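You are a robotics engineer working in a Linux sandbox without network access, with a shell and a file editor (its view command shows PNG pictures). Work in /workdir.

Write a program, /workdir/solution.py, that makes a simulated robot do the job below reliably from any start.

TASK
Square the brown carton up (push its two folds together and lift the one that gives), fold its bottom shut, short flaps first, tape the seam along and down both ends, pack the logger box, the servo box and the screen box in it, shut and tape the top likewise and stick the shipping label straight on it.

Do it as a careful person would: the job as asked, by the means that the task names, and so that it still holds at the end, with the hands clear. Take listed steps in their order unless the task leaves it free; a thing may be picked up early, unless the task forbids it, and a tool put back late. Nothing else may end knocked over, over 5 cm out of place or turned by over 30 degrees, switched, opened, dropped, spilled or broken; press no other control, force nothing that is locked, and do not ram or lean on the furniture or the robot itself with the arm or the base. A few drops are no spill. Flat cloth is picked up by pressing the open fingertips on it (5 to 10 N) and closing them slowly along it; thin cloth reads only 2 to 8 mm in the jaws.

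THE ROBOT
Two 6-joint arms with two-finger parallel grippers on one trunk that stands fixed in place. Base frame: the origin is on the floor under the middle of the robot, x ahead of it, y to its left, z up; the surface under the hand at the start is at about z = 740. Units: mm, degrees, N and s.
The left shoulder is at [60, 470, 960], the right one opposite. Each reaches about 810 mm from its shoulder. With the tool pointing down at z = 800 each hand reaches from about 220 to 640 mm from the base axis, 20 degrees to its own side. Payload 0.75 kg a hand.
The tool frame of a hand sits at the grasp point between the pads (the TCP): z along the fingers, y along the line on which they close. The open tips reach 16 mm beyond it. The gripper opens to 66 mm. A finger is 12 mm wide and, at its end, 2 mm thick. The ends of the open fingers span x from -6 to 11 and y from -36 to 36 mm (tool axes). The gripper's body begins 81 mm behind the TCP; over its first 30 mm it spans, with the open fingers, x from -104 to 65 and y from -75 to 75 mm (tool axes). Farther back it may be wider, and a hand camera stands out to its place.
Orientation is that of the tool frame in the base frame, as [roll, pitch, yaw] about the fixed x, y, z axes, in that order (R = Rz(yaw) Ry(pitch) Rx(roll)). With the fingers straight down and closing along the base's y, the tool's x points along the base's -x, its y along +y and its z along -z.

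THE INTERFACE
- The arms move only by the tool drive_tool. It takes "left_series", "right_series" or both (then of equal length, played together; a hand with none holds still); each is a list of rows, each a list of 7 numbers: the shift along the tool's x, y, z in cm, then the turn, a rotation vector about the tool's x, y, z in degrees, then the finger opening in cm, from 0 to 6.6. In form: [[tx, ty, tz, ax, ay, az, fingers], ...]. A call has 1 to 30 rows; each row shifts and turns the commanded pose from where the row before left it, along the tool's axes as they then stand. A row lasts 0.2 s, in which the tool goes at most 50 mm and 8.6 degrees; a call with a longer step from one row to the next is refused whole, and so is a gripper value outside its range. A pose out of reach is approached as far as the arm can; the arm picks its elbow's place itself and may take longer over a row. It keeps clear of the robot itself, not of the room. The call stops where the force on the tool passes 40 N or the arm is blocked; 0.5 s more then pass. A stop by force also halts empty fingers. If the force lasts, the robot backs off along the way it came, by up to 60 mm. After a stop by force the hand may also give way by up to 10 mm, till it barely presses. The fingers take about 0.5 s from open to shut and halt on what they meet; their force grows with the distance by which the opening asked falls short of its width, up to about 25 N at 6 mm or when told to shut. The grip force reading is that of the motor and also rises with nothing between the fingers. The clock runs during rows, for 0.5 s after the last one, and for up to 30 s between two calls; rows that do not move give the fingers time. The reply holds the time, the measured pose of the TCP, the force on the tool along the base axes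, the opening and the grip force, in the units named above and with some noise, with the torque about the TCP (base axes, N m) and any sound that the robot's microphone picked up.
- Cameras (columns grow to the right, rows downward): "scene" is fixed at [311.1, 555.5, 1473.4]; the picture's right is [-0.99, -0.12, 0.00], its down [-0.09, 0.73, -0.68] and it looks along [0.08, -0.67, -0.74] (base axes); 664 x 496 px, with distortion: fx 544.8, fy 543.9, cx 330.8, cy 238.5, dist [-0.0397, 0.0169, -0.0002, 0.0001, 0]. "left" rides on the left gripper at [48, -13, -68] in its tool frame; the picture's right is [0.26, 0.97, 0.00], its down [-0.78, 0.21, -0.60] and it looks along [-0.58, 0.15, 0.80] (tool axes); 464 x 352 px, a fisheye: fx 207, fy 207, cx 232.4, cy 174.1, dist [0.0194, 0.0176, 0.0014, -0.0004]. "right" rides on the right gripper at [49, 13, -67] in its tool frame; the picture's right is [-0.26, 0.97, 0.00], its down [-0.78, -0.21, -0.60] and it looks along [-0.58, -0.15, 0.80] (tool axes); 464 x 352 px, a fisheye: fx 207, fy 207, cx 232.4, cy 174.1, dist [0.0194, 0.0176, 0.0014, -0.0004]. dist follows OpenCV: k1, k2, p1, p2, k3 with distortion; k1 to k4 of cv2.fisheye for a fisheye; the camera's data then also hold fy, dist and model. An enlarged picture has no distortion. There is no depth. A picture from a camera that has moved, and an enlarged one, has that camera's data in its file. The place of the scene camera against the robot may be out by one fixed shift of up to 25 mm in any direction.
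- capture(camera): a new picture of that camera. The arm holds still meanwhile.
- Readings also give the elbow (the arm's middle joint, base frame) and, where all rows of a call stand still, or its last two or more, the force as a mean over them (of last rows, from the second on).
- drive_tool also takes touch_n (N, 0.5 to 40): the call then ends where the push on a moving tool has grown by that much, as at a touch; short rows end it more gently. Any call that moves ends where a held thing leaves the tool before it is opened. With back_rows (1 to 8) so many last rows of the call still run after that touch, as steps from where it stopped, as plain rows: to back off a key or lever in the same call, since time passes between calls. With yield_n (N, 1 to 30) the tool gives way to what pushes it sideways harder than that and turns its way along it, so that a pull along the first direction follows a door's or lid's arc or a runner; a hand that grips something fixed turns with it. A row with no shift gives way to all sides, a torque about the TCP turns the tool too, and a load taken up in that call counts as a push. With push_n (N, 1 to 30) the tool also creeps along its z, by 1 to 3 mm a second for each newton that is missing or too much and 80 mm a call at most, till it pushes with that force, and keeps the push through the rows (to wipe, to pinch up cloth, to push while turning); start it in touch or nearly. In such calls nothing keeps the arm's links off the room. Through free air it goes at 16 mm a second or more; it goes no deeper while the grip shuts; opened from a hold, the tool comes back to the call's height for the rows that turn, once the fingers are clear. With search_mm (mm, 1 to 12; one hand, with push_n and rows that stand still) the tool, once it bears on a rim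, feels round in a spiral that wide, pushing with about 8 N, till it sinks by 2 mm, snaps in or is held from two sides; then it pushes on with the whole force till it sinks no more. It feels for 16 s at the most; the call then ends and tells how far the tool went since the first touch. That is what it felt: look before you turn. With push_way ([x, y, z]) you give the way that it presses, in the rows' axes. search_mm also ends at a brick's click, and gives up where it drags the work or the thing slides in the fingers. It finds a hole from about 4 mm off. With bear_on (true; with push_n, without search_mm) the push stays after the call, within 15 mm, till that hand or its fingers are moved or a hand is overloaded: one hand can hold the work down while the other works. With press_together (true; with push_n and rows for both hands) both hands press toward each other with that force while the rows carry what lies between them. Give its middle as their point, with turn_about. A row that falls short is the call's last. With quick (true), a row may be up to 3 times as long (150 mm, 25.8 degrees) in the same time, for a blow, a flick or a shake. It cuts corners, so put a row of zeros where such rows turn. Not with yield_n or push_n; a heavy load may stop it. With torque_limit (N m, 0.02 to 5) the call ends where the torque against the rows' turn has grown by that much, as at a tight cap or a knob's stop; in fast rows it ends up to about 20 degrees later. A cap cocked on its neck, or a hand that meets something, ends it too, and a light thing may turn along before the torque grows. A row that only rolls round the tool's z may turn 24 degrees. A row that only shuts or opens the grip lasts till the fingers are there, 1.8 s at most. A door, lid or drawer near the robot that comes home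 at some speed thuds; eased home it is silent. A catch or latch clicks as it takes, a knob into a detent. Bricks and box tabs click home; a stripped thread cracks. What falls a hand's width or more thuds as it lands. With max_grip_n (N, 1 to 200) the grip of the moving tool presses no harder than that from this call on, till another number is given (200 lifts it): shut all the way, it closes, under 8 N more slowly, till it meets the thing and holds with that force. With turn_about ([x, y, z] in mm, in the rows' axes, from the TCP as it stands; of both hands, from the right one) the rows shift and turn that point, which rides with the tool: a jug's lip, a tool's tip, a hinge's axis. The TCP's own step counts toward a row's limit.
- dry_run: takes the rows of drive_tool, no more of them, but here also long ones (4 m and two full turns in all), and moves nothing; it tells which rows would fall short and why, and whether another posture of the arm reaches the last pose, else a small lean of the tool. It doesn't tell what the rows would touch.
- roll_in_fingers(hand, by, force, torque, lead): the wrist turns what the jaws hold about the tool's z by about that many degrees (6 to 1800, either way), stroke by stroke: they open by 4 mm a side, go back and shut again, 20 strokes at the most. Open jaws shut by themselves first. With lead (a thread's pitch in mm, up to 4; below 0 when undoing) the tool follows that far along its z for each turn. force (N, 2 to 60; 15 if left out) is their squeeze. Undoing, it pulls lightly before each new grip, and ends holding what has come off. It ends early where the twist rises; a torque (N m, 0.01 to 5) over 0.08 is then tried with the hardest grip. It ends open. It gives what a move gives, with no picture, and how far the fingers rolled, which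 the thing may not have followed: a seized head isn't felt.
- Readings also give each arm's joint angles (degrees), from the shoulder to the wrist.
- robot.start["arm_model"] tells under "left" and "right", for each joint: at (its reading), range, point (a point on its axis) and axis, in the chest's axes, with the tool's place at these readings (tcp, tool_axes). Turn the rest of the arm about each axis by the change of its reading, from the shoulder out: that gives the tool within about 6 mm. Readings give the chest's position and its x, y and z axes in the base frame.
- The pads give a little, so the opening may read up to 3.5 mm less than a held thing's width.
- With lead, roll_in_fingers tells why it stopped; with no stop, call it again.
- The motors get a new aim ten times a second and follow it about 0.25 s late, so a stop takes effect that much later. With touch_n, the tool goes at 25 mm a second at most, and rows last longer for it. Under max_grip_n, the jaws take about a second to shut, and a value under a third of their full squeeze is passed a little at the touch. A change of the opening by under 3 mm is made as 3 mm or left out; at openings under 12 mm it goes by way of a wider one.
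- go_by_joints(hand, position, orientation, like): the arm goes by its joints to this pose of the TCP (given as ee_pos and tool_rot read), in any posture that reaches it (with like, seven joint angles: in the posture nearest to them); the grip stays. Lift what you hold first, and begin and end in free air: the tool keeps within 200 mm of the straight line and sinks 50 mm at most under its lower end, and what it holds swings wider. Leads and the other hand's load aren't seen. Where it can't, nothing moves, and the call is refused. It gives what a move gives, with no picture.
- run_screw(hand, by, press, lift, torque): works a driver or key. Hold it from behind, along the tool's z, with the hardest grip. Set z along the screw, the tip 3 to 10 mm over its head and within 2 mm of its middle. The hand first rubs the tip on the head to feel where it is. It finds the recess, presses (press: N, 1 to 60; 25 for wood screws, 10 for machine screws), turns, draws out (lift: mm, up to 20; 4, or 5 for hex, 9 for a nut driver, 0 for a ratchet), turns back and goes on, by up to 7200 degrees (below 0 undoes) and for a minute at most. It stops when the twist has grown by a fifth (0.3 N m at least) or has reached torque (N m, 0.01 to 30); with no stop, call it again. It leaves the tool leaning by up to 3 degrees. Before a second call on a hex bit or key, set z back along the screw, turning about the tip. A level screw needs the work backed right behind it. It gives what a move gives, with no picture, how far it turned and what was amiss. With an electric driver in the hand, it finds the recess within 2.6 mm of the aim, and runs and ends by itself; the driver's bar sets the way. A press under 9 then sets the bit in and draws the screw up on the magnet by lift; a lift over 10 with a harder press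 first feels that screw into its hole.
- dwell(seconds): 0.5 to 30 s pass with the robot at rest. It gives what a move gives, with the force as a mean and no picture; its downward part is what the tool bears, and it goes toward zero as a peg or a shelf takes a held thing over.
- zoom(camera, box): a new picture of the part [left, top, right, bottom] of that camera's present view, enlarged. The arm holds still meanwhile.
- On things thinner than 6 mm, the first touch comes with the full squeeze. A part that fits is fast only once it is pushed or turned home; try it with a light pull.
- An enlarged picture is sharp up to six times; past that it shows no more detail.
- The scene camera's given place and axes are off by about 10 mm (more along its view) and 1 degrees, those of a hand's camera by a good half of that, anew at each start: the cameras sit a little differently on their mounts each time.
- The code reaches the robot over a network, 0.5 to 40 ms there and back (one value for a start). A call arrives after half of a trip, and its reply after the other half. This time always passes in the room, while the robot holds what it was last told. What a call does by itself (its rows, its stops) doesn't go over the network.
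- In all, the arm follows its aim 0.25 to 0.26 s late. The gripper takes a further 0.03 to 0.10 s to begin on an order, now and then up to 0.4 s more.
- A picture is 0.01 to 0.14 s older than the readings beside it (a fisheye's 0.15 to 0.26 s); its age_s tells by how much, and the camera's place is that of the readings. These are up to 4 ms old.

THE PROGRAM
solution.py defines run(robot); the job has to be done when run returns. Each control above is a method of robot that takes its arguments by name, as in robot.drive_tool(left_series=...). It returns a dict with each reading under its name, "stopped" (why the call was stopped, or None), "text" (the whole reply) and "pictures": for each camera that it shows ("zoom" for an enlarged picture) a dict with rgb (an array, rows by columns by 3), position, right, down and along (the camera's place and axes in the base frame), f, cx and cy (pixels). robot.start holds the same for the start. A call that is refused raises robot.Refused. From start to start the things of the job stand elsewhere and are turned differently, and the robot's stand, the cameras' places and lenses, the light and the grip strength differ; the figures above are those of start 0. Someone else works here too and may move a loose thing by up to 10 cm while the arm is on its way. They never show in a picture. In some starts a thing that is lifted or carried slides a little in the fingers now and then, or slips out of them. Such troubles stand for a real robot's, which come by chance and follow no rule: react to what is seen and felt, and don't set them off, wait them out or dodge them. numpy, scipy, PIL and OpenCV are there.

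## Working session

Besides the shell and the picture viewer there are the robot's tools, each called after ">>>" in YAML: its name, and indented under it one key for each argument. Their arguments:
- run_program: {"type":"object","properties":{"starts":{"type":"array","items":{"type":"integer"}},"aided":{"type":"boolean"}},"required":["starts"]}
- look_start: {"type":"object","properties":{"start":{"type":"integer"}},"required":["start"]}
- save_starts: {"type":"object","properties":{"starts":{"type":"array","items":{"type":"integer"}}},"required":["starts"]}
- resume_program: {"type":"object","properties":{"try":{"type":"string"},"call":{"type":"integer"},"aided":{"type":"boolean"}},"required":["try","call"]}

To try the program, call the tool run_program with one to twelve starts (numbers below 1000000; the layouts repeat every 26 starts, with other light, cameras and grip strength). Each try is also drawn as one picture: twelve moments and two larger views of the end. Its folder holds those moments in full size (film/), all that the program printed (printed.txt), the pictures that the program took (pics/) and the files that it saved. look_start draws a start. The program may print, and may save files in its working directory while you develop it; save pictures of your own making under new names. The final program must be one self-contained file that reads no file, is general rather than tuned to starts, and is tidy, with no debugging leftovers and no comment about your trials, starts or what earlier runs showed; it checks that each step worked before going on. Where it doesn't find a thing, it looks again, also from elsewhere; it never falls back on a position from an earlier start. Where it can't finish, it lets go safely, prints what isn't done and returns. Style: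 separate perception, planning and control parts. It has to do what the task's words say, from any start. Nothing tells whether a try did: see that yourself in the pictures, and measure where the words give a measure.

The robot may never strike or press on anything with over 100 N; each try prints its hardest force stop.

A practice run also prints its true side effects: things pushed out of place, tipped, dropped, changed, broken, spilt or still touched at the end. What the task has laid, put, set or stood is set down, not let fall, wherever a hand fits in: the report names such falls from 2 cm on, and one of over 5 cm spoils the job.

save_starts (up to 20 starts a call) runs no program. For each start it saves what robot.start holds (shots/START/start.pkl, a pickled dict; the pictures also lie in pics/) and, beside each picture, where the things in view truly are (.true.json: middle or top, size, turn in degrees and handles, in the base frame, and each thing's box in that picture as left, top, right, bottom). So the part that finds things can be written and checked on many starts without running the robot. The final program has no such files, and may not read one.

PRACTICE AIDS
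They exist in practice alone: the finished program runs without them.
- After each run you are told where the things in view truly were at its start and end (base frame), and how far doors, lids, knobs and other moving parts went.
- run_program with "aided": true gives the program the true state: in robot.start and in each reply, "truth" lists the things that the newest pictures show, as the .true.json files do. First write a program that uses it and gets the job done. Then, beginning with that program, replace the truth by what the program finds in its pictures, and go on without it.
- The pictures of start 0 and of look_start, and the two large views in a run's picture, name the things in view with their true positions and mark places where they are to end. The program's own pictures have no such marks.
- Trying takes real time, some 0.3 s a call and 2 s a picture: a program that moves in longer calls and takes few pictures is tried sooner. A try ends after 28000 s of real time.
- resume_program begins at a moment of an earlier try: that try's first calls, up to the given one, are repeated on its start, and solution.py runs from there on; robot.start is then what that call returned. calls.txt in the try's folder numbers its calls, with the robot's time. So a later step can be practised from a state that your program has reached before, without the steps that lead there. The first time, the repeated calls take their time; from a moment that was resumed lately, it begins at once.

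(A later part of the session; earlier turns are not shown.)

>>> run_program:
  starts: [1047,1049,1050,1051,1054,1061]

```text
start 1047: the program ran to its end; ended at 287 s after 219 calls; force stops 0; side effects: none; picture: runs/124_start1047/film.png
truly, at the start (base frame, mm): brown carton middle [371.0, -67.0, 742.0], turned -81.0 degrees; logger box middle [454.0, 226.0, 760.0], turned 148.0 degrees; brown carton inside top [332.0, -74.0, 818.0], turned -81.0 degrees; servo box middle [647.0, 112.0, 757.0], turned 126.0 degrees; screen box middle [565.0, 6.0, 755.0], turned -163.0 degrees; shipping label middle [628.0, -237.0, 815.0], turned -84.0 degrees; brown carton front bottom flap middle [288.0, -81.0, 742.0], turned to 0.0 degrees (shut 90.0, open 0.0); brown carton back bottom flap middle [313.0, -229.0, 751.0], turned to 0.0 degrees (shut 90.0, open 0.0); brown carton left bottom flap middle [287.0, -45.0, 748.0], turned to 0.0 degrees (shut 90.0, open 0.0); brown carton left wall middle [365.0, -32.0, 748.0], turned to 2.0 degrees (shut 90.0, open 0.0); brown carton back wall middle [395.0, -215.0, 751.0], turned to 178.0 degrees (shut 90.0, open 0.0); brown carton left top flap middle [444.0, -19.0, 748.0], turned to 0.0 degrees (shut 90.0, open 0.0); brown carton front top flap middle [454.0, -54.0, 742.0], turned to 0.0 degrees (shut 90.0, open 0.0); brown carton back top flap middle [478.0, -201.0, 751.0], turned to 0.0 degrees (shut 90.0, open 0.0); label feeder middle [654.0, -234.0, 777.0], turned -84.0 degrees; red tape gun middle [498.0, -458.0, 769.0], turned 16.0 degrees
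truly, at the end (base frame, mm): brown carton middle [326.0, 76.0, 742.0], turned -90.0 degrees; logger box middle [463.0, 426.0, 760.0], turned 84.0 degrees; brown carton inside top [286.0, 76.0, 819.0], turned -90.0 degrees; servo box middle [557.0, 251.0, 757.0], turned 73.0 degrees; screen box middle [518.0, -325.0, 755.0], turned -163.0 degrees; shipping label middle [628.0, -237.0, 815.0], turned -84.0 degrees; red tape gun middle [498.0, -458.0, 769.0], turned 16.0 degrees; brown carton left wall middle [326.0, 111.0, 748.0], turned to 2.0 degrees (shut 90.0, open 0.0); brown carton left bottom flap middle [246.0, 111.0, 748.0], turned to 0.0 degrees (shut 90.0, open 0.0); brown carton right wall middle [325.0, -109.0, 744.0], turned to 2.0 degrees (shut 90.0, open 0.0); brown carton left top flap middle [406.0, 111.0, 748.0], turned to 0.0 degrees (shut 90.0, open 0.0); brown carton right bottom flap middle [245.0, -109.0, 744.0], turned to -0.0 degrees (shut 90.0, open 0.0); yellow cloth middle [627.0, 392.0, 763.0], its own corners [[720.0, 402.0, 741.0], [681.0, 339.0, 741.0], [572.0, 351.0, 741.0], [597.0, 488.0, 750.0]], 22% lying open; brown carton right top flap middle [405.0, -109.0, 744.0], turned to -0.0 degrees (shut 90.0, open 0.0); brown carton back wall middle [325.0, -74.0, 751.0], turned to 178.0 degrees (shut 90.0, open 0.0); brown carton front bottom flap middle [242.0, 76.0, 742.0], turned to -0.0 degrees (shut 90.0, open 0.0)
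truly, parts that move: brown carton front bottom flap turns from 90 (shut) to 0 (open) degrees: 0 at the start, 0 to 0 on the way, -0 at the end; brown carton back bottom flap turns from 90 (shut) to 0 (open) degrees: 0 at the start, 0 to 0 on the way, 0 at the end; brown carton left bottom flap turns from 90 (shut) to 0 (open) degrees: 0 at the start, 0 to 0 on the way, 0 at the end; brown carton left wall turns from 90 (shut) to 0 (open) degrees: 2 at the start, 2 to 2.1 on the way, 2 at the end; brown carton back wall turns from 90 (shut) to 0 (open) degrees: 178 at the start, 177.9 to 178 on the way, 178 at the end; brown carton left top flap turns from 90 (shut) to 0 (open) degrees: 0 at the start, 0 to 0 on the way, 0 at the end; brown carton front top flap turns from 90 (shut) to 0 (open) degrees: 0 at the start, 0 to 0 on the way, 0 at the end; brown carton back top flap turns from 90 (shut) to 0 (open) degrees: 0 at the start, 0 to 0 on the way, 0 at the end
ok retries 0 | 219 calls 287s sim 264s real

start 1049: the program ran to its end; ended at 196 s after 154 calls; force stops 0; side effects: none; picture: runs/124_start1049/film.png
truly, at the start (base frame, mm): brown carton middle [415.0, -55.0, 742.0], turned -90.0 degrees; logger box middle [611.0, 29.0, 760.0], turned -148.0 degrees; brown carton inside top [375.0, -55.0, 818.0], turned -90.0 degrees; servo box middle [583.0, 161.0, 757.0], turned 103.0 degrees; screen box middle [674.0, -129.0, 755.0], turned -108.0 degrees; shipping label middle [630.0, -280.0, 815.0], turned -90.0 degrees; brown carton back bottom flap middle [331.0, -205.0, 751.0], turned to 0.0 degrees (shut 90.0, open 0.0); brown carton back wall middle [415.0, -205.0, 751.0], turned to 178.0 degrees (shut 90.0, open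 0.0); brown carton left bottom flap middle [335.0, -20.0, 748.0], turned to 0.0 degrees (shut 90.0, open 0.0); brown carton back top flap middle [499.0, -205.0, 751.0], turned to 0.0 degrees (shut 90.0, open 0.0); brown carton left wall middle [415.0, -20.0, 748.0], turned to 2.0 degrees (shut 90.0, open 0.0); brown carton front bottom flap middle [331.0, -55.0, 742.0], turned to 0.0 degrees (shut 90.0, open 0.0); brown carton left top flap middle [495.0, -20.0, 748.0], turned to 0.0 degrees (shut 90.0, open 0.0); red tape gun middle [449.0, -446.0, 769.0], turned 10.0 degrees; brown carton front top flap middle [499.0, -55.0, 742.0], turned to 0.0 degrees (shut 90.0, open 0.0); label feeder middle [656.0, -280.0, 777.0], turned -90.0 degrees
truly, at the end (base frame, mm): brown carton middle [321.0, 81.0, 742.0], turned -89.0 degrees; logger box middle [458.0, 426.0, 760.0], turned -96.0 degrees; brown carton inside top [282.0, 81.0, 818.0], turned -89.0 degrees; servo box middle [583.0, 161.0, 757.0], turned 103.0 degrees; screen box middle [590.0, -139.0, 755.0], turned -134.0 degrees; shipping label middle [630.0, -280.0, 815.0], turned -90.0 degrees; red tape gun middle [449.0, -446.0, 769.0], turned 10.0 degrees; brown carton left wall middle [321.0, 117.0, 748.0], turned to 2.0 degrees (shut 90.0, open 0.0); brown carton left bottom flap middle [241.0, 115.0, 748.0], turned to 0.0 degrees (shut 90.0, open 0.0); brown carton left top flap middle [401.0, 118.0, 748.0], turned to 0.0 degrees (shut 90.0, open 0.0); brown carton right wall middle [325.0, -104.0, 744.0], turned to 2.0 degrees (shut 90.0, open 0.0); brown carton right bottom flap middle [245.0, -105.0, 744.0], turned to -0.0 degrees (shut 90.0, open 0.0); brown carton right top flap middle [405.0,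 -102.0, 744.0], turned to -0.0 degrees (shut 90.0, open 0.0); yellow cloth middle [627.0, 392.0, 763.0], its own corners [[720.0, 402.0, 741.0], [681.0, 339.0, 741.0], [572.0, 351.0, 741.0], [597.0, 488.0, 750.0]], 22% lying open; brown carton front bottom flap middle [238.0, 80.0, 742.0], turned to -0.0 degrees (shut 90.0, open 0.0); brown carton back wall middle [324.0, -68.0, 751.0], turned to 178.0 degrees (shut 90.0, open 0.0)
truly, parts that move: brown carton back bottom flap turns from 90 (shut) to 0 (open) degrees: 0 at the start, 0 to 0 on the way, 0 at the end; brown carton back wall turns from 90 (shut) to 0 (open) degrees: 178 at the start, 173.4 to 178 on the way, 178 at the end; brown carton left bottom flap turns from 90 (shut) to 0 (open) degrees: 0 at the start, 0 to 0 on the way, 0 at the end; brown carton back top flap turns from 90 (shut) to 0 (open) degrees: 0 at the start, 0 to 0 on the way, 0 at the end; brown carton left wall turns from 90 (shut) to 0 (open) degrees: 2 at the start, 2 to 6.6 on the way, 2 at the end; brown carton front bottom flap turns from 90 (shut) to 0 (open) degrees: 0 at the start, 0 to 0 on the way, -0 at the end; brown carton left top flap turns from 90 (shut) to 0 (open) degrees: 0 at the start, 0 to 0 on the way, 0 at the end; brown carton front top flap turns from 90 (shut) to 0 (open) degrees: 0 at the start, 0 to 0 on the way, 0 at the end
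ok retries 0 | 154 calls 196s sim 191s real

start 1050: the program ran to its end; ended at 232 s after 173 calls; force stops 0; side effects: none; picture: runs/124_start1050/film.png
truly, at the start (base frame, mm): brown carton middle [343.0, -50.0, 742.0], turned -76.0 degrees; logger box middle [611.0, 100.0, 760.0], turned 110.0 degrees; brown carton inside top [304.0, -60.0, 818.0], turned -76.0 degrees; servo box middle [590.0, -210.0, 757.0], turned -102.0 degrees; screen box middle [599.0, -88.0, 755.0], turned 175.0 degrees; shipping label middle [621.0, -350.0, 815.0], turned -83.0 degrees; brown carton left wall middle [334.0, -16.0, 748.0], turned to 2.0 degrees (shut 90.0, open 0.0); brown carton left top flap middle [412.0, 3.0, 748.0], turned to 0.0 degrees (shut 90.0, open 0.0); brown carton left bottom flap middle [256.0, -36.0, 748.0], turned to 0.0 degrees (shut 90.0, open 0.0); brown carton front top flap middle [424.0, -30.0, 742.0], turned to 0.0 degrees (shut 90.0, open 0.0); brown carton front bottom flap middle [261.0, -71.0, 742.0], turned to 0.0 degrees (shut 90.0, open 0.0); brown carton back wall middle [379.0, -196.0, 751.0], turned to 178.0 degrees (shut 90.0, open 0.0); brown carton back bottom flap middle [298.0, -216.0, 751.0], turned to 0.0 degrees (shut 90.0, open 0.0); brown carton back top flap middle [460.0, -175.0, 751.0], turned to 0.0 degrees (shut 90.0, open 0.0); red tape gun middle [454.0, -506.0, 769.0], turned 3.0 degrees; label feeder middle [646.0, -347.0, 777.0], turned -83.0 degrees
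truly, at the end (base frame, mm): brown carton middle [322.0, 81.0, 742.0], turned -90.0 degrees; logger box middle [547.0, 525.0, 760.0], turned 96.0 degrees; brown carton inside top [282.0, 80.0, 819.0], turned -90.0 degrees; servo box middle [590.0, -210.0, 757.0], turned -102.0 degrees; screen box middle [488.0, -347.0, 755.0], turned -164.0 degrees; shipping label middle [621.0, -350.0, 815.0], turned -83.0 degrees; red tape gun middle [454.0, -506.0, 769.0], turned 3.0 degrees; yellow cloth middle [577.0, 342.0, 763.0], its own corners [[670.0, 352.0, 741.0], [631.0, 289.0, 741.0], [522.0, 301.0, 741.0], [547.0, 438.0, 750.0]], 22% lying open; brown carton left wall middle [322.0, 116.0, 748.0], turned to 2.0 degrees (shut 90.0, open 0.0); brown carton left bottom flap middle [242.0, 115.0, 748.0], turned to 0.0 degrees (shut 90.0, open 0.0); brown carton right wall middle [323.0, -105.0, 744.0], turned to 2.0 degrees (shut 90.0, open 0.0); brown carton right bottom flap middle [243.0, -105.0, 744.0], turned to -0.0 degrees (shut 90.0, open 0.0); brown carton left top flap middle [402.0, 116.0, 748.0], turned to 0.0 degrees (shut 90.0, open 0.0); brown carton right top flap middle [403.0, -104.0, 744.0], turned to -0.0 degrees (shut 90.0, open 0.0); brown carton back wall middle [323.0, -69.0, 751.0], turned to 178.0 degrees (shut 90.0, open 0.0); brown carton back bottom flap middle [239.0, -70.0, 751.0], turned to 0.0 degrees (shut 90.0, open 0.0)
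truly, parts that move: brown carton left wall turns from 90 (shut) to 0 (open) degrees: 2 at the start, 2 to 2.1 on the way, 2 at the end; brown carton left top flap turns from 90 (shut) to 0 (open) degrees: 0 at the start, 0 to 0 on the way, 0 at the end; brown carton left bottom flap turns from 90 (shut) to 0 (open) degrees: 0 at the start, 0 to 0 on the way, 0 at the end; brown carton front top flap turns from 90 (shut) to 0 (open) degrees: 0 at the start, 0 to 0 on the way, 0 at the end; brown carton front bottom flap turns from 90 (shut) to 0 (open) degrees: 0 at the start, 0 to 0 on the way, -0 at the end; brown carton back wall turns from 90 (shut) to 0 (open) degrees: 178 at the start, 177.9 to 178 on the way, 178 at the end; brown carton back bottom flap turns from 90 (shut) to 0 (open) degrees: 0 at the start, 0 to 0 on the way, 0 at the end; brown carton back top flap turns from 90 (shut) to 0 (open) degrees: 0 at the start, 0 to 0 on the way, 0 at the end
ok retries 0 | 172 calls 232s sim 214s real

start 1051: the program ran to its end; ended at 295 s after 220 calls; force stops 0; side effects: none; picture: runs/124_start1051/film.png
truly, at the start (base frame, mm): brown carton middle [395.0, -150.0, 742.0], turned -51.0 degrees; logger box middle [448.0, 79.0, 760.0], turned -79.0 degrees; brown carton inside top [365.0, -175.0, 818.0], turned -51.0 degrees; servo box middle [322.0, 131.0, 757.0], turned -38.0 degrees; screen box middle [634.0, -120.0, 755.0], turned 149.0 degrees; shipping label middle [669.0, -407.0, 815.0], turned -95.0 degrees; brown carton back bottom flap middle [425.0, -320.0, 751.0], turned to 0.0 degrees (shut 90.0, open 0.0); brown carton left top flap middle [435.0, -73.0, 748.0], turned to 0.0 degrees (shut 90.0, open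 0.0); brown carton back wall middle [490.0, -267.0, 751.0], turned to 178.0 degrees (shut 90.0, open 0.0); brown carton left wall middle [373.0, -123.0, 748.0], turned to 2.0 degrees (shut 90.0, open 0.0); brown carton front top flap middle [461.0, -98.0, 742.0], turned to 0.0 degrees (shut 90.0, open 0.0); red tape gun middle [442.0, -580.0, 769.0], turned 2.0 degrees; brown carton front bottom flap middle [330.0, -203.0, 742.0], turned to 0.0 degrees (shut 90.0, open 0.0); brown carton left bottom flap middle [311.0, -173.0, 748.0], turned to 0.0 degrees (shut 90.0, open 0.0); brown carton back top flap middle [555.0, -214.0, 751.0], turned to 0.0 degrees (shut 90.0, open 0.0); label feeder middle [695.0, -409.0, 777.0], turned -95.0 degrees
truly, at the end (base frame, mm): brown carton middle [326.0, 78.0, 742.0], turned -89.0 degrees; logger box middle [461.0, 432.0, 760.0], turned -95.0 degrees; brown carton inside top [286.0, 78.0, 818.0], turned -89.0 degrees; servo box middle [337.0, 519.0, 757.0], turned 101.0 degrees; screen box middle [526.0, -350.0, 755.0], turned -174.0 degrees; shipping label middle [669.0, -407.0, 815.0], turned -95.0 degrees; red tape gun middle [442.0, -580.0, 769.0], turned 2.0 degrees; brown carton left wall middle [325.0, 114.0, 748.0], turned to 2.0 degrees (shut 90.0, open 0.0); brown carton left bottom flap middle [245.0, 112.0, 748.0], turned to 0.0 degrees (shut 90.0, open 0.0); brown carton right wall middle [328.0, -107.0, 744.0], turned to 2.0 degrees (shut 90.0, open 0.0); brown carton right bottom flap middle [248.0, -108.0, 744.0], turned to -0.0 degrees (shut 90.0, open 0.0); brown carton left top flap middle [405.0, 115.0, 748.0], turned to 0.0 degrees (shut 90.0, open 0.0); brown carton right top flap middle [408.0,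 -105.0, 744.0], turned to -0.0 degrees (shut 90.0, open 0.0); brown carton back wall middle [328.0, -71.0, 751.0], turned to 178.0 degrees (shut 90.0, open 0.0); brown carton back bottom flap middle [244.0, -73.0, 751.0], turned to 0.0 degrees (shut 90.0, open 0.0); brown carton front bottom flap middle [242.0, 77.0, 742.0], turned to 0.0 degrees (shut 90.0, open 0.0)
truly, parts that move: brown carton back bottom flap turns from 90 (shut) to 0 (open) degrees: 0 at the start, 0 to 0 on the way, 0 at the end; brown carton left top flap turns from 90 (shut) to 0 (open) degrees: 0 at the start, 0 to 0 on the way, 0 at the end; brown carton back wall turns from 90 (shut) to 0 (open) degrees: 178 at the start, 177.9 to 178 on the way, 178 at the end; brown carton left wall turns from 90 (shut) to 0 (open) degrees: 2 at the start, 2 to 2.1 on the way, 2 at the end; brown carton front top flap turns from 90 (shut) to 0 (open) degrees: 0 at the start, 0 to 0 on the way, 0 at the end; brown carton front bottom flap turns from 90 (shut) to 0 (open) degrees: 0 at the start, 0 to 0 on the way, 0 at the end; brown carton left bottom flap turns from 90 (shut) to 0 (open) degrees: 0 at the start, 0 to 0 on the way, 0 at the end; brown carton back top flap turns from 90 (shut) to 0 (open) degrees: 0 at the start, 0 to 0 on the way, 0 at the end
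ok retries 0 | 219 calls 295s sim 270s real

start 1054: the program ran to its end; ended at 222 s after 170 calls; force stops 0; side effects: none; picture: runs/124_start1054/film.png
truly, at the start (base frame, mm): brown carton middle [310.0, -8.0, 742.0], turned -83.0 degrees; logger box middle [601.0, -40.0, 760.0], turned 56.0 degrees; brown carton inside top [270.0, -12.0, 818.0], turned -83.0 degrees; servo box middle [397.0, 181.0, 757.0], turned -157.0 degrees; screen box middle [576.0, -185.0, 755.0], turned 62.0 degrees; shipping label middle [590.0, -322.0, 815.0], turned -97.0 degrees; brown carton back wall middle [327.0, -157.0, 751.0], turned to 178.0 degrees (shut 90.0, open 0.0); brown carton back bottom flap middle [243.0, -166.0, 751.0], turned to 0.0 degrees (shut 90.0, open 0.0); brown carton back top flap middle [410.0, -147.0, 751.0], turned to 0.0 degrees (shut 90.0, open 0.0); brown carton left wall middle [306.0, 27.0, 748.0], turned to 2.0 degrees (shut 90.0, open 0.0); brown carton left bottom flap middle [226.0, 18.0, 748.0], turned to 0.0 degrees (shut 90.0, open 0.0); brown carton left top flap middle [385.0, 36.0, 748.0], turned to 0.0 degrees (shut 90.0, open 0.0); brown carton front bottom flap middle [226.0, -17.0, 742.0], turned to 0.0 degrees (shut 90.0, open 0.0); brown carton front top flap middle [393.0, 2.0, 742.0], turned to 0.0 degrees (shut 90.0, open 0.0); label feeder middle [616.0, -325.0, 777.0], turned -97.0 degrees
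truly, at the end (base frame, mm): brown carton middle [321.0, 78.0, 742.0], turned -90.0 degrees; logger box middle [520.0, 519.0, 760.0], turned 97.0 degrees; brown carton inside top [282.0, 78.0, 819.0], turned -90.0 degrees; servo box middle [397.0, 430.0, 757.0], turned -96.0 degrees; screen box middle [576.0, -185.0, 755.0], turned 62.0 degrees; shipping label middle [590.0, -322.0, 815.0], turned -97.0 degrees; red tape gun middle [420.0, -529.0, 769.0], turned 2.0 degrees; yellow cloth middle [577.0, 342.0, 763.0], its own corners [[670.0, 352.0, 741.0], [631.0, 289.0, 741.0], [522.0, 301.0, 741.0], [547.0, 438.0, 750.0]], 22% lying open; brown carton left wall middle [321.0, 113.0, 748.0], turned to 2.0 degrees (shut 90.0, open 0.0); brown carton left bottom flap middle [241.0, 113.0, 748.0], turned to 0.0 degrees (shut 90.0, open 0.0); brown carton right wall middle [322.0, -107.0, 744.0], turned to 2.0 degrees (shut 90.0, open 0.0); brown carton right bottom flap middle [242.0, -107.0, 744.0], turned to -0.0 degrees (shut 90.0, open 0.0); brown carton left top flap middle [401.0, 114.0, 748.0], turned to 0.0 degrees (shut 90.0, open 0.0); label feeder middle [616.0, -325.0, 777.0], turned -97.0 degrees; brown carton right top flap middle [402.0, -106.0, 744.0], turned to 0.0 degrees (shut 90.0, open 0.0); brown carton back wall middle [322.0, -72.0, 751.0], turned to 178.0 degrees (shut 90.0, open 0.0)
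truly, parts that move: brown carton back wall turns from 90 (shut) to 0 (open) degrees: 178 at the start, 177.9 to 178 on the way, 178 at the end; brown carton back bottom flap turns from 90 (shut) to 0 (open) degrees: 0 at the start, 0 to 0 on the way, 0 at the end; brown carton back top flap turns from 90 (shut) to 0 (open) degrees: 0 at the start, 0 to 0 on the way, 0 at the end; brown carton left wall turns from 90 (shut) to 0 (open) degrees: 2 at the start, 2 to 2.1 on the way, 2 at the end; brown carton left bottom flap turns from 90 (shut) to 0 (open) degrees: 0 at the start, 0 to 0 on the way, 0 at the end; brown carton left top flap turns from 90 (shut) to 0 (open) degrees: 0 at the start, 0 to 0 on the way, 0 at the end; brown carton front bottom flap turns from 90 (shut) to 0 (open) degrees: 0 at the start, 0 to 0 on the way, -0 at the end; brown carton front top flap turns from 90 (shut) to 0 (open) degrees: 0 at the start, 0 to 0 on the way, -0 at the end
ok retries 0 | 170 calls 222s sim 215s real

start 1061: the program ran to its end; ended at 437 s after 328 calls; force stops 5, the hardest at 54 N; side effects: none; picture: runs/124_start1061/film.png
truly, at the start (base frame, mm): brown carton middle [294.0, 29.0, 742.0], turned -103.0 degrees; logger box middle [526.0, 27.0, 760.0], turned 50.0 degrees; brown carton inside top [256.0, 38.0, 818.0], turned -103.0 degrees; servo box middle [462.0, -126.0, 757.0], turned 115.0 degrees; screen box middle [450.0, 213.0, 755.0], turned -43.0 degrees; shipping label middle [488.0, -264.0, 815.0], turned -96.0 degrees; brown carton left wall middle [302.0, 63.0, 748.0], turned to 2.0 degrees (shut 90.0, open 0.0); brown carton left top flap middle [380.0, 45.0, 748.0], turned to 0.0 degrees (shut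 90.0, open 0.0); brown carton left bottom flap middle [225.0, 82.0, 748.0], turned to 0.0 degrees (shut 90.0, open 0.0); brown carton back top flap middle [341.0, -136.0, 751.0], turned to 0.0 degrees (shut 90.0, open 0.0); brown carton back wall middle [259.0, -117.0, 751.0], turned to 178.0 degrees (shut 90.0, open 0.0); brown carton front top flap middle [376.0, 10.0, 742.0], turned to 0.0 degrees (shut 90.0, open 0.0); brown carton front bottom flap middle [213.0, 49.0, 742.0], turned to 0.0 degrees (shut 90.0, open 0.0); brown carton back bottom flap middle [178.0, -97.0, 751.0], turned to 0.0 degrees (shut 90.0, open 0.0); label feeder middle [514.0, -267.0, 777.0], turned -96.0 degrees; yellow cloth middle [527.0, 392.0, 763.0], its own corners [[620.0, 402.0, 741.0], [581.0, 339.0, 741.0], [472.0, 351.0, 741.0], [497.0, 488.0, 750.0]], 22% lying open
truly, at the end (base frame, mm): brown carton middle [326.0, 78.0, 742.0], turned -90.0 degrees; logger box middle [426.0, 266.0, 760.0], turned 60.0 degrees; servo box middle [550.0, -137.0, 757.0], turned 124.0 degrees; screen box middle [369.0, 429.0, 755.0], turned -7.0 degrees; shipping label middle [488.0, -264.0, 815.0], turned -96.0 degrees; red tape gun middle [468.0, -452.0, 769.0], turned -15.0 degrees; yellow cloth middle [527.0, 392.0, 763.0], its own corners [[620.0, 402.0, 741.0], [581.0, 339.0, 741.0], [472.0, 351.0, 741.0], [497.0, 488.0, 750.0]], 22% lying open; label feeder middle [514.0, -267.0, 777.0], turned -96.0 degrees; brown carton left wall middle [326.0, 114.0, 748.0], turned to 2.0 degrees (shut 90.0, open 0.0); brown carton left bottom flap middle [246.0, 114.0, 748.0], turned to 0.0 degrees (shut 90.0, open 0.0); brown carton right wall middle [326.0, -107.0, 744.0], turned to 2.0 degrees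 (shut 90.0, open 0.0); brown carton right bottom flap middle [246.0, -107.0, 744.0], turned to -0.0 degrees (shut 90.0, open 0.0); brown carton left top flap middle [406.0, 114.0, 748.0], turned to -0.1 degrees (shut 90.0, open 0.0); brown carton right top flap middle [406.0, -106.0, 745.0], turned to 0.6 degrees (shut 90.0, open 0.0); brown carton back wall middle [326.0, -71.0, 751.0], turned to 178.0 degrees (shut 90.0, open 0.0); brown carton front bottom flap middle [242.0, 78.0, 742.0], turned to 0.3 degrees (shut 90.0, open 0.0)
truly, parts that move: brown carton left wall turns from 90 (shut) to 0 (open) degrees: 2 at the start, 2 to 2 on the way, 2 at the end; brown carton left top flap turns from 90 (shut) to 0 (open) degrees: 0 at the start, -0.1 to 0 on the way, -0.1 at the end; brown carton left bottom flap turns from 90 (shut) to 0 (open) degrees: 0 at the start, 0 to 0 on the way, 0 at the end; brown carton back top flap turns from 90 (shut) to 0 (open) degrees: 0 at the start, -0.2 to 0 on the way, -0.2 at the end; brown carton back wall turns from 90 (shut) to 0 (open) degrees: 178 at the start, 178 to 178 on the way, 178 at the end; brown carton front top flap turns from 90 (shut) to 0 (open) degrees: 0 at the start, 0 to 0.5 on the way, 0.5 at the end; brown carton front bottom flap turns from 90 (shut) to 0 (open) degrees: 0 at the start, 0 to 0.3 on the way, 0.3 at the end; brown carton back bottom flap turns from 90 (shut) to 0 (open) degrees: 0 at the start, 0 to 0 on the way, 0 at the end
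ok retries 0 | 328 calls 437s sim 418s real
```

```bash
cd /workdir; cat tmp/L; wc -l dev/*.py; cut -c1-170 runs/124_start1061/log.txt | head -150
```

```text
#!/bin/bash
# L START [from-pattern] [n] [width]: newest log of that start
d=$(ls -d /workdir/runs/*_start$1 | sort | tail -1)
grep -v -E "enter |SAVED" $d/log.txt | awk -v p="${2:-.}" '$0~p{f=1} f' | head -${3:-60} | sed 's/ c\[[^]]*\] fw\[[^]]*\]//; s/ vz[-0-9.]*//; s/ top [-0-9 ]*$//; s/\.0\b//g; s/ [0-9]*s\]/]/' | cut -c1-${4:-150}
   156 dev/base.py
    59 dev/bot.py
    12 dev/c1.py
    31 dev/c2.py
    15 dev/c3.py
   385 dev/core.py
    66 dev/dbg.py
    72 dev/ex.py
    48 dev/ex1.py
    13 dev/ex2.py
    82 dev/fit.py
    37 dev/hand.py
   100 dev/har.py
     8 dev/hist.py
    17 dev/id.py
    11 dev/id2.py
    11 dev/id3.py
   328 dev/job.py
   914 dev/job2.py
    17 dev/ortho.py
    25 dev/ov.py
    86 dev/plan.py
    33 dev/sdbg.py
    13 dev/sdbg2.py
   500 dev/see.py
    24 dev/shapes.py
   343 dev/ways.py
  3406 total
[0 0s] ===== finding the things
[66 76s] left [-0.5 -0.2 -0.0 2.5 -0.7 0.3 -0.9 2.3 -0.2 0.1 0.0] [-10.9 -2.0 8.6 -0.6 -0.0 0.1] right [-1.5 0.2 -0.0 3.3 1.6 0.6 1.0 -2.4 -0.4 0.3 -0.1] [2.5 2.2 -4.2 0.
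[66 76s]   see carton [294.9 28.2 -104.0 2.4] share 0.77 
[66 76s]   see label [484.8 -266.6 -6.7] share 0.89 
[66 76s]   see tape gun [462.1 -452.8 344.7] share 0.79 
[66 76s]   see logger box [525.2 24.6 139.2] share 0.93 
[66 76s]   see servo box [459.9 -127.6 25.1] share 0.85 
[66 76s]   see screen box [450.7 212.7 136.6] share 0.94 
[66 76s] SAVED 1 call 66
[66 76s] ===== making room
[66 76s] stage servo box right [550.0 -140.0 757.0] off 0.00 h 35.00 room 15.61 tilt 0.00 2
[66 76s] enter right 56 [40.6 42.3 68.6 0.0 69.1 15.4]
[69 92s]   see servo box [460.2 -127.3 24.9] share 0.97 
[76 101s] at box | R [459 -128 774] e[-1 -1 -1 -0 0 0] F[1 1 -3] g66
[77 104s] gap 48.80 11.70
[83 114s] put | R [548 -139 774] e[-2 1 -1 -0 0 0] F[5 4 3] g49
[87 118s]   see servo box [548.6 -139.2 33.8] share 0.98 
[87 118s] stage screen box left [370.0 430.0 755.0] off 0.00 h 35.00 room 42.28 tilt 0.00 2
[88 124s] enter left 60 [33.4 31.9 88.6 -0.0 59.5 -10.0]
[91 126s]   see screen box [450.4 212.8 136.7] share 1.00 
[96 133s] at box | L [451 213 772] e[0 0 1 -0 -0 -0] F[8 -4 -3] g66
[97 136s] gap 48.80 9.70
[102 145s] put | L [370 429 772] e[0 -1 1 0 -0 -0] F[-6 1 2] g49
[106 149s]   see screen box [370.2 429.7 -7.7] share 1.00 
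[106 149s] push logger box left drag [525.2 24.6 139.2]
[106 149s] enter left 39 [43.7 44.0 67.8 0.0 48.2 -90.0]
[111 155s]   see logger box [525.8 24.8 139.3] share 1.00 
[116 162s] pressed | L [492 58 785] e[-1 2 -0 -0 0 -0] F[-2 3 11] g58
[117 165s] dragged | L [477 160 785] e[2 5 0 -0 -0 0] F[7 -6 -3] g59
[117 165s]    shift [-17.4 98.5 0.0]
[121 170s]   see logger box [515.2 90.2 134.6] share 1.00 
[121 170s] push logger box left drag [515.2 90.2 134.6]
[121 170s] enter left 37 [39.8 34.5 85.6 -0.0 39.8 -90.0]
[124 175s]   see logger box [515.1 90.3 134.7] share 1.00 
[129 181s] pressed | L [479 122 785] e[-1 2 -0 -0 0 -0] F[-10 9 14] g58
[130 183s] dragged | L [459 154 785] e[-1 0 0 0 0 -1] F[7 -9 0] g60
[130 183s]    shift [-20.0 34.6 0.0]
[134 188s]   see logger box [501.9 112.8 135.3] share 1.00 
[134 188s] stage logger box left [393.0 200.8 760.0] off -38.52 h 35.00 room 35.69 tilt 10.00 2
[134 188s] enter left 36 [39.0 53.5 46.7 -1.0 89.7 -5.6]
[138 194s]   see logger box [501.6 113.5 135.3] share 1.00 
[142 200s] at box | L [474 140 781] e[-0 -0 0 0 -0 -0] F[-7 5 -2] g66
[143 203s] gap 53.30 18.70
[147 211s] put | L [362 226 781] e[-1 1 1 0 -0 0] F[0 -1 1] g53
[151 215s]   see logger box [393.6 202.2 -38.6] share 0.93 
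[151 215s] left ['logger box']
[151 215s] slide True 22.00
[151 215s] grips [-122.7 30.0 12.9] [0.7 0.0 -0.7] [271.7 32.7 20.0] [0.8 0.5 -0.3]
[152 219s] enter left 50 [28.6 28.0 114.4 69.1 49.3 -38.7]
[154 223s] enter right 33 [35.1 4.3 137.9 33.5 35.8 -98.0]
[160 228s]   see carton [293.1 28.9 -103.5 2.4] share 0.82 
[161 230s] STOP drive_tool stopped in row 5 (left hand): force at 40 N 
[161 230s]   at | L [357 150 785] e[3 -1 -37 -0 1 2] F[1 -1 3] g0 | R [257 -253 783] e[-3 0 -48 -1 0 1] F[2 3 -8] g0
[161 230s]   q [28.9 34.3 114.0 72.7 48.1 -45.4] [37.0 13.7 139.0 40.0 26.5 -110.6]
[162 231s] STOP drive_tool stopped in row 5 (left hand): force at 49 N 
[162 231s]   at | L [364 149 785] e[7 -1 0 0 1 3] F[-1 0 4] g0 | R [261 -251 773] e[4 2 -9 0 -1 -0] F[5 5 -9] g0
[162 231s]   q [28.6 34.5 113.5 73.7 47.6 -43.4] [37.1 15.8 138.8 42.9 24.4 -113.5]
[162 231s] beside | L [364 149 785] e[0 0 0 0 0 0] F[-1 0 4] g0 | R [261 -251 773] e[0 0 0 0 0 0] F[5 5 -9] g0
[163 233s] STOP drive_tool stopped in row 6 (left hand): force at 46 N 
[163 233s]   at | L [369 148 786] e[5 -1 1 -0 1 2] F[-2 -0 2] g0 | R [261 -247 770] e[1 4 -4 0 -0 0] F[4 4 -6] g0
[163 233s]   q [28.4 34.7 113.2 74.9 47.3 -42.5] [37.6 16.9 138.3 44.2 23.8 -114.5]
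[164 234s] STOP drive_tool stopped in row 3 (left hand): force at 52 N 
[164 234s]   at | L [373 147 787] e[3 -1 1 -1 0 1] F[-3 0 3] g0 | R [263 -244 764] e[2 3 -6 0 0 -0] F[4 5 -9] g0
[164 234s]   q [28.2 34.9 113.0 76.0 47.4 -42.8] [37.8 18.6 137.4 45.6 23.6 -115.6]
[164 234s] clamped | L [373 147 787] e[0 0 0 0 0 0] F[-3 0 3] g0 | R [263 -244 764] e[0 0 0 0 0 0] F[4 5 -9] g0
[165 235s] STOP drive_tool stopped in row 4 (left hand): force at 54 N 
[165 235s]   at | L [374 146 786] e[1 -1 -1 0 -0 -1] F[1 -0 1] g0 | R [260 -242 771] e[-3 2 7 0 -0 -0] F[-0 -2 4] g0
[165 235s]   q [28.3 35.2 112.1 74.7 47.5 -42.0] [38.5 16.8 138.0 44.8 23.9 -113.9]
[165 235s] carried | L [374 146 786] e[0 0 0 0 0 0] F[1 -0 1] g0 | R [260 -242 771] e[0 0 0 0 0 0] F[-0 -2 4] g0
[180 256s]   see carton [324.0 80.0 -90.0 2.5] share 0.14 
[180 256s] overlaid 746.00 [324.0 60.0 -87.0 2.5]
[192 270s]   see carton [324.0 60.0 -87.0 2.5] share 0.15 
[192 270s] overlaid 746.00 [324.0 60.0 -87.0 2.5]
[204 284s]   see carton [324.0 60.0 -87.0 2.5] share 0.14 
[225 304s] overlaid 746.00 [248.8 50.4 -76.0 2.5]
[231 312s]   see carton [251.4 51.4 -76.7 2.5] share 0.60 
[231 312s] push logger box left drag [393.6 202.2 -38.6]
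[232 315s] enter left 28 [38.8 9.2 147.7 -0.0 -20.8 -90.0]
[236 319s]   see logger box [393.6 202.2 -38.6] share 0.14 
[239 322s]   see logger box [385.0 247.5 143.5] share 0.95 
[239 322s] left ['logger box']
[239 322s] slide False 24.05
[240 327s] enter right 50 [65.0 34.6 79.0 0.0 66.4 -0.0]
[244 331s]   see carton [250.4 53.0 -76.8 2.5] share 0.70 
[249 338s] pressed | R [268 -21 769] e[-0 -1 6 -0 0 1] F[-0 -3 23] g50
[250 340s] dragged | R [328 12 769] e[-5 6 6 0 -0 2] F[-14 -13 15] g51
[250 340s]    shift [65.1 25.6 0.0]
[257 348s]   see carton [309.9 84.9 -76.0 2.5] share 0.91 
[257 348s] push logger box left drag [385.0 247.5 143.5]
[258 351s] enter left 30 [51.5 11.2 130.8 -49.0 31.5 8.2]
[262 356s]   see logger box [391.1 255.0 151.3] share 0.97 
[265 358s]   see logger box [391.3 255.3 151.1] share 0.98 
[265 358s] push logger box left drag [391.3 255.3 151.1]
[265 358s] enter left 34 [46.9 10.2 127.6 -29.8 33.8 -12.2]
[268 362s]   see logger box [391.2 255.6 151.3] share 0.96 
[273 369s] pressed | L [340 251 784] e[-2 2 -0 -0 0 0] F[-3 -0 13] g60
[274 370s] dragged | L [380 262 785] e[1 -2 0 -0 -0 -0] F[-9 3 7] g60
[274 370s]    shift [37.6 13.7 0.0]
[278 375s]   see logger box [427.0 264.6 149.4] share 1.00 
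[278 375s] left ['logger box']
[278 375s] slide True 21.71
[278 375s] grips [-122.8 -27.0 12.9] [0.7 -0.2 -0.7] [271.8 -28.6 20.0] [0.9 0.2 -0.3]
[279 379s] enter left 29 [31.3 12.4 147.1 99.6 39.8 -61.8]
[281 383s] enter right 37 [33.9 21.3 110.4 26.6 49.6 -102.7]
[287 388s]   see carton [308.2 86.2 -75.6 2.5] share 0.88 
[295 399s] beside | L [249 206 752] e[-1 2 -1 0 -0 -0] F[-2 -1 -6] g0 | R [350 -190 760] e[0 -0 0 -0 -0 0] F[-1 0 -1] g0
[297 402s] clamped | L [251 199 753] e[-1 0 0 0 -0 0] F[-1 5 0] g0 | R [347 -180 760] e[-1 5 -0 0 -0 0] F[7 -0 -2] g0
[298 404s] carried | L [295 200 761] e[-2 -3 0 -0 -0 -0] F[1 3 -4] g0 | R [295 -190 769] e[-0 2 1 0 -0 -0] F[0 -4 -3] g0
[307 414s]   see carton [326.2 77.8 -91.0 2.6] share 0.97 
[307 414s] left ['logger box']
[328 437s] review [] 0.96 0.90 0.78 0.93 1.00
[328 437s] SAVED 2 call 328
```

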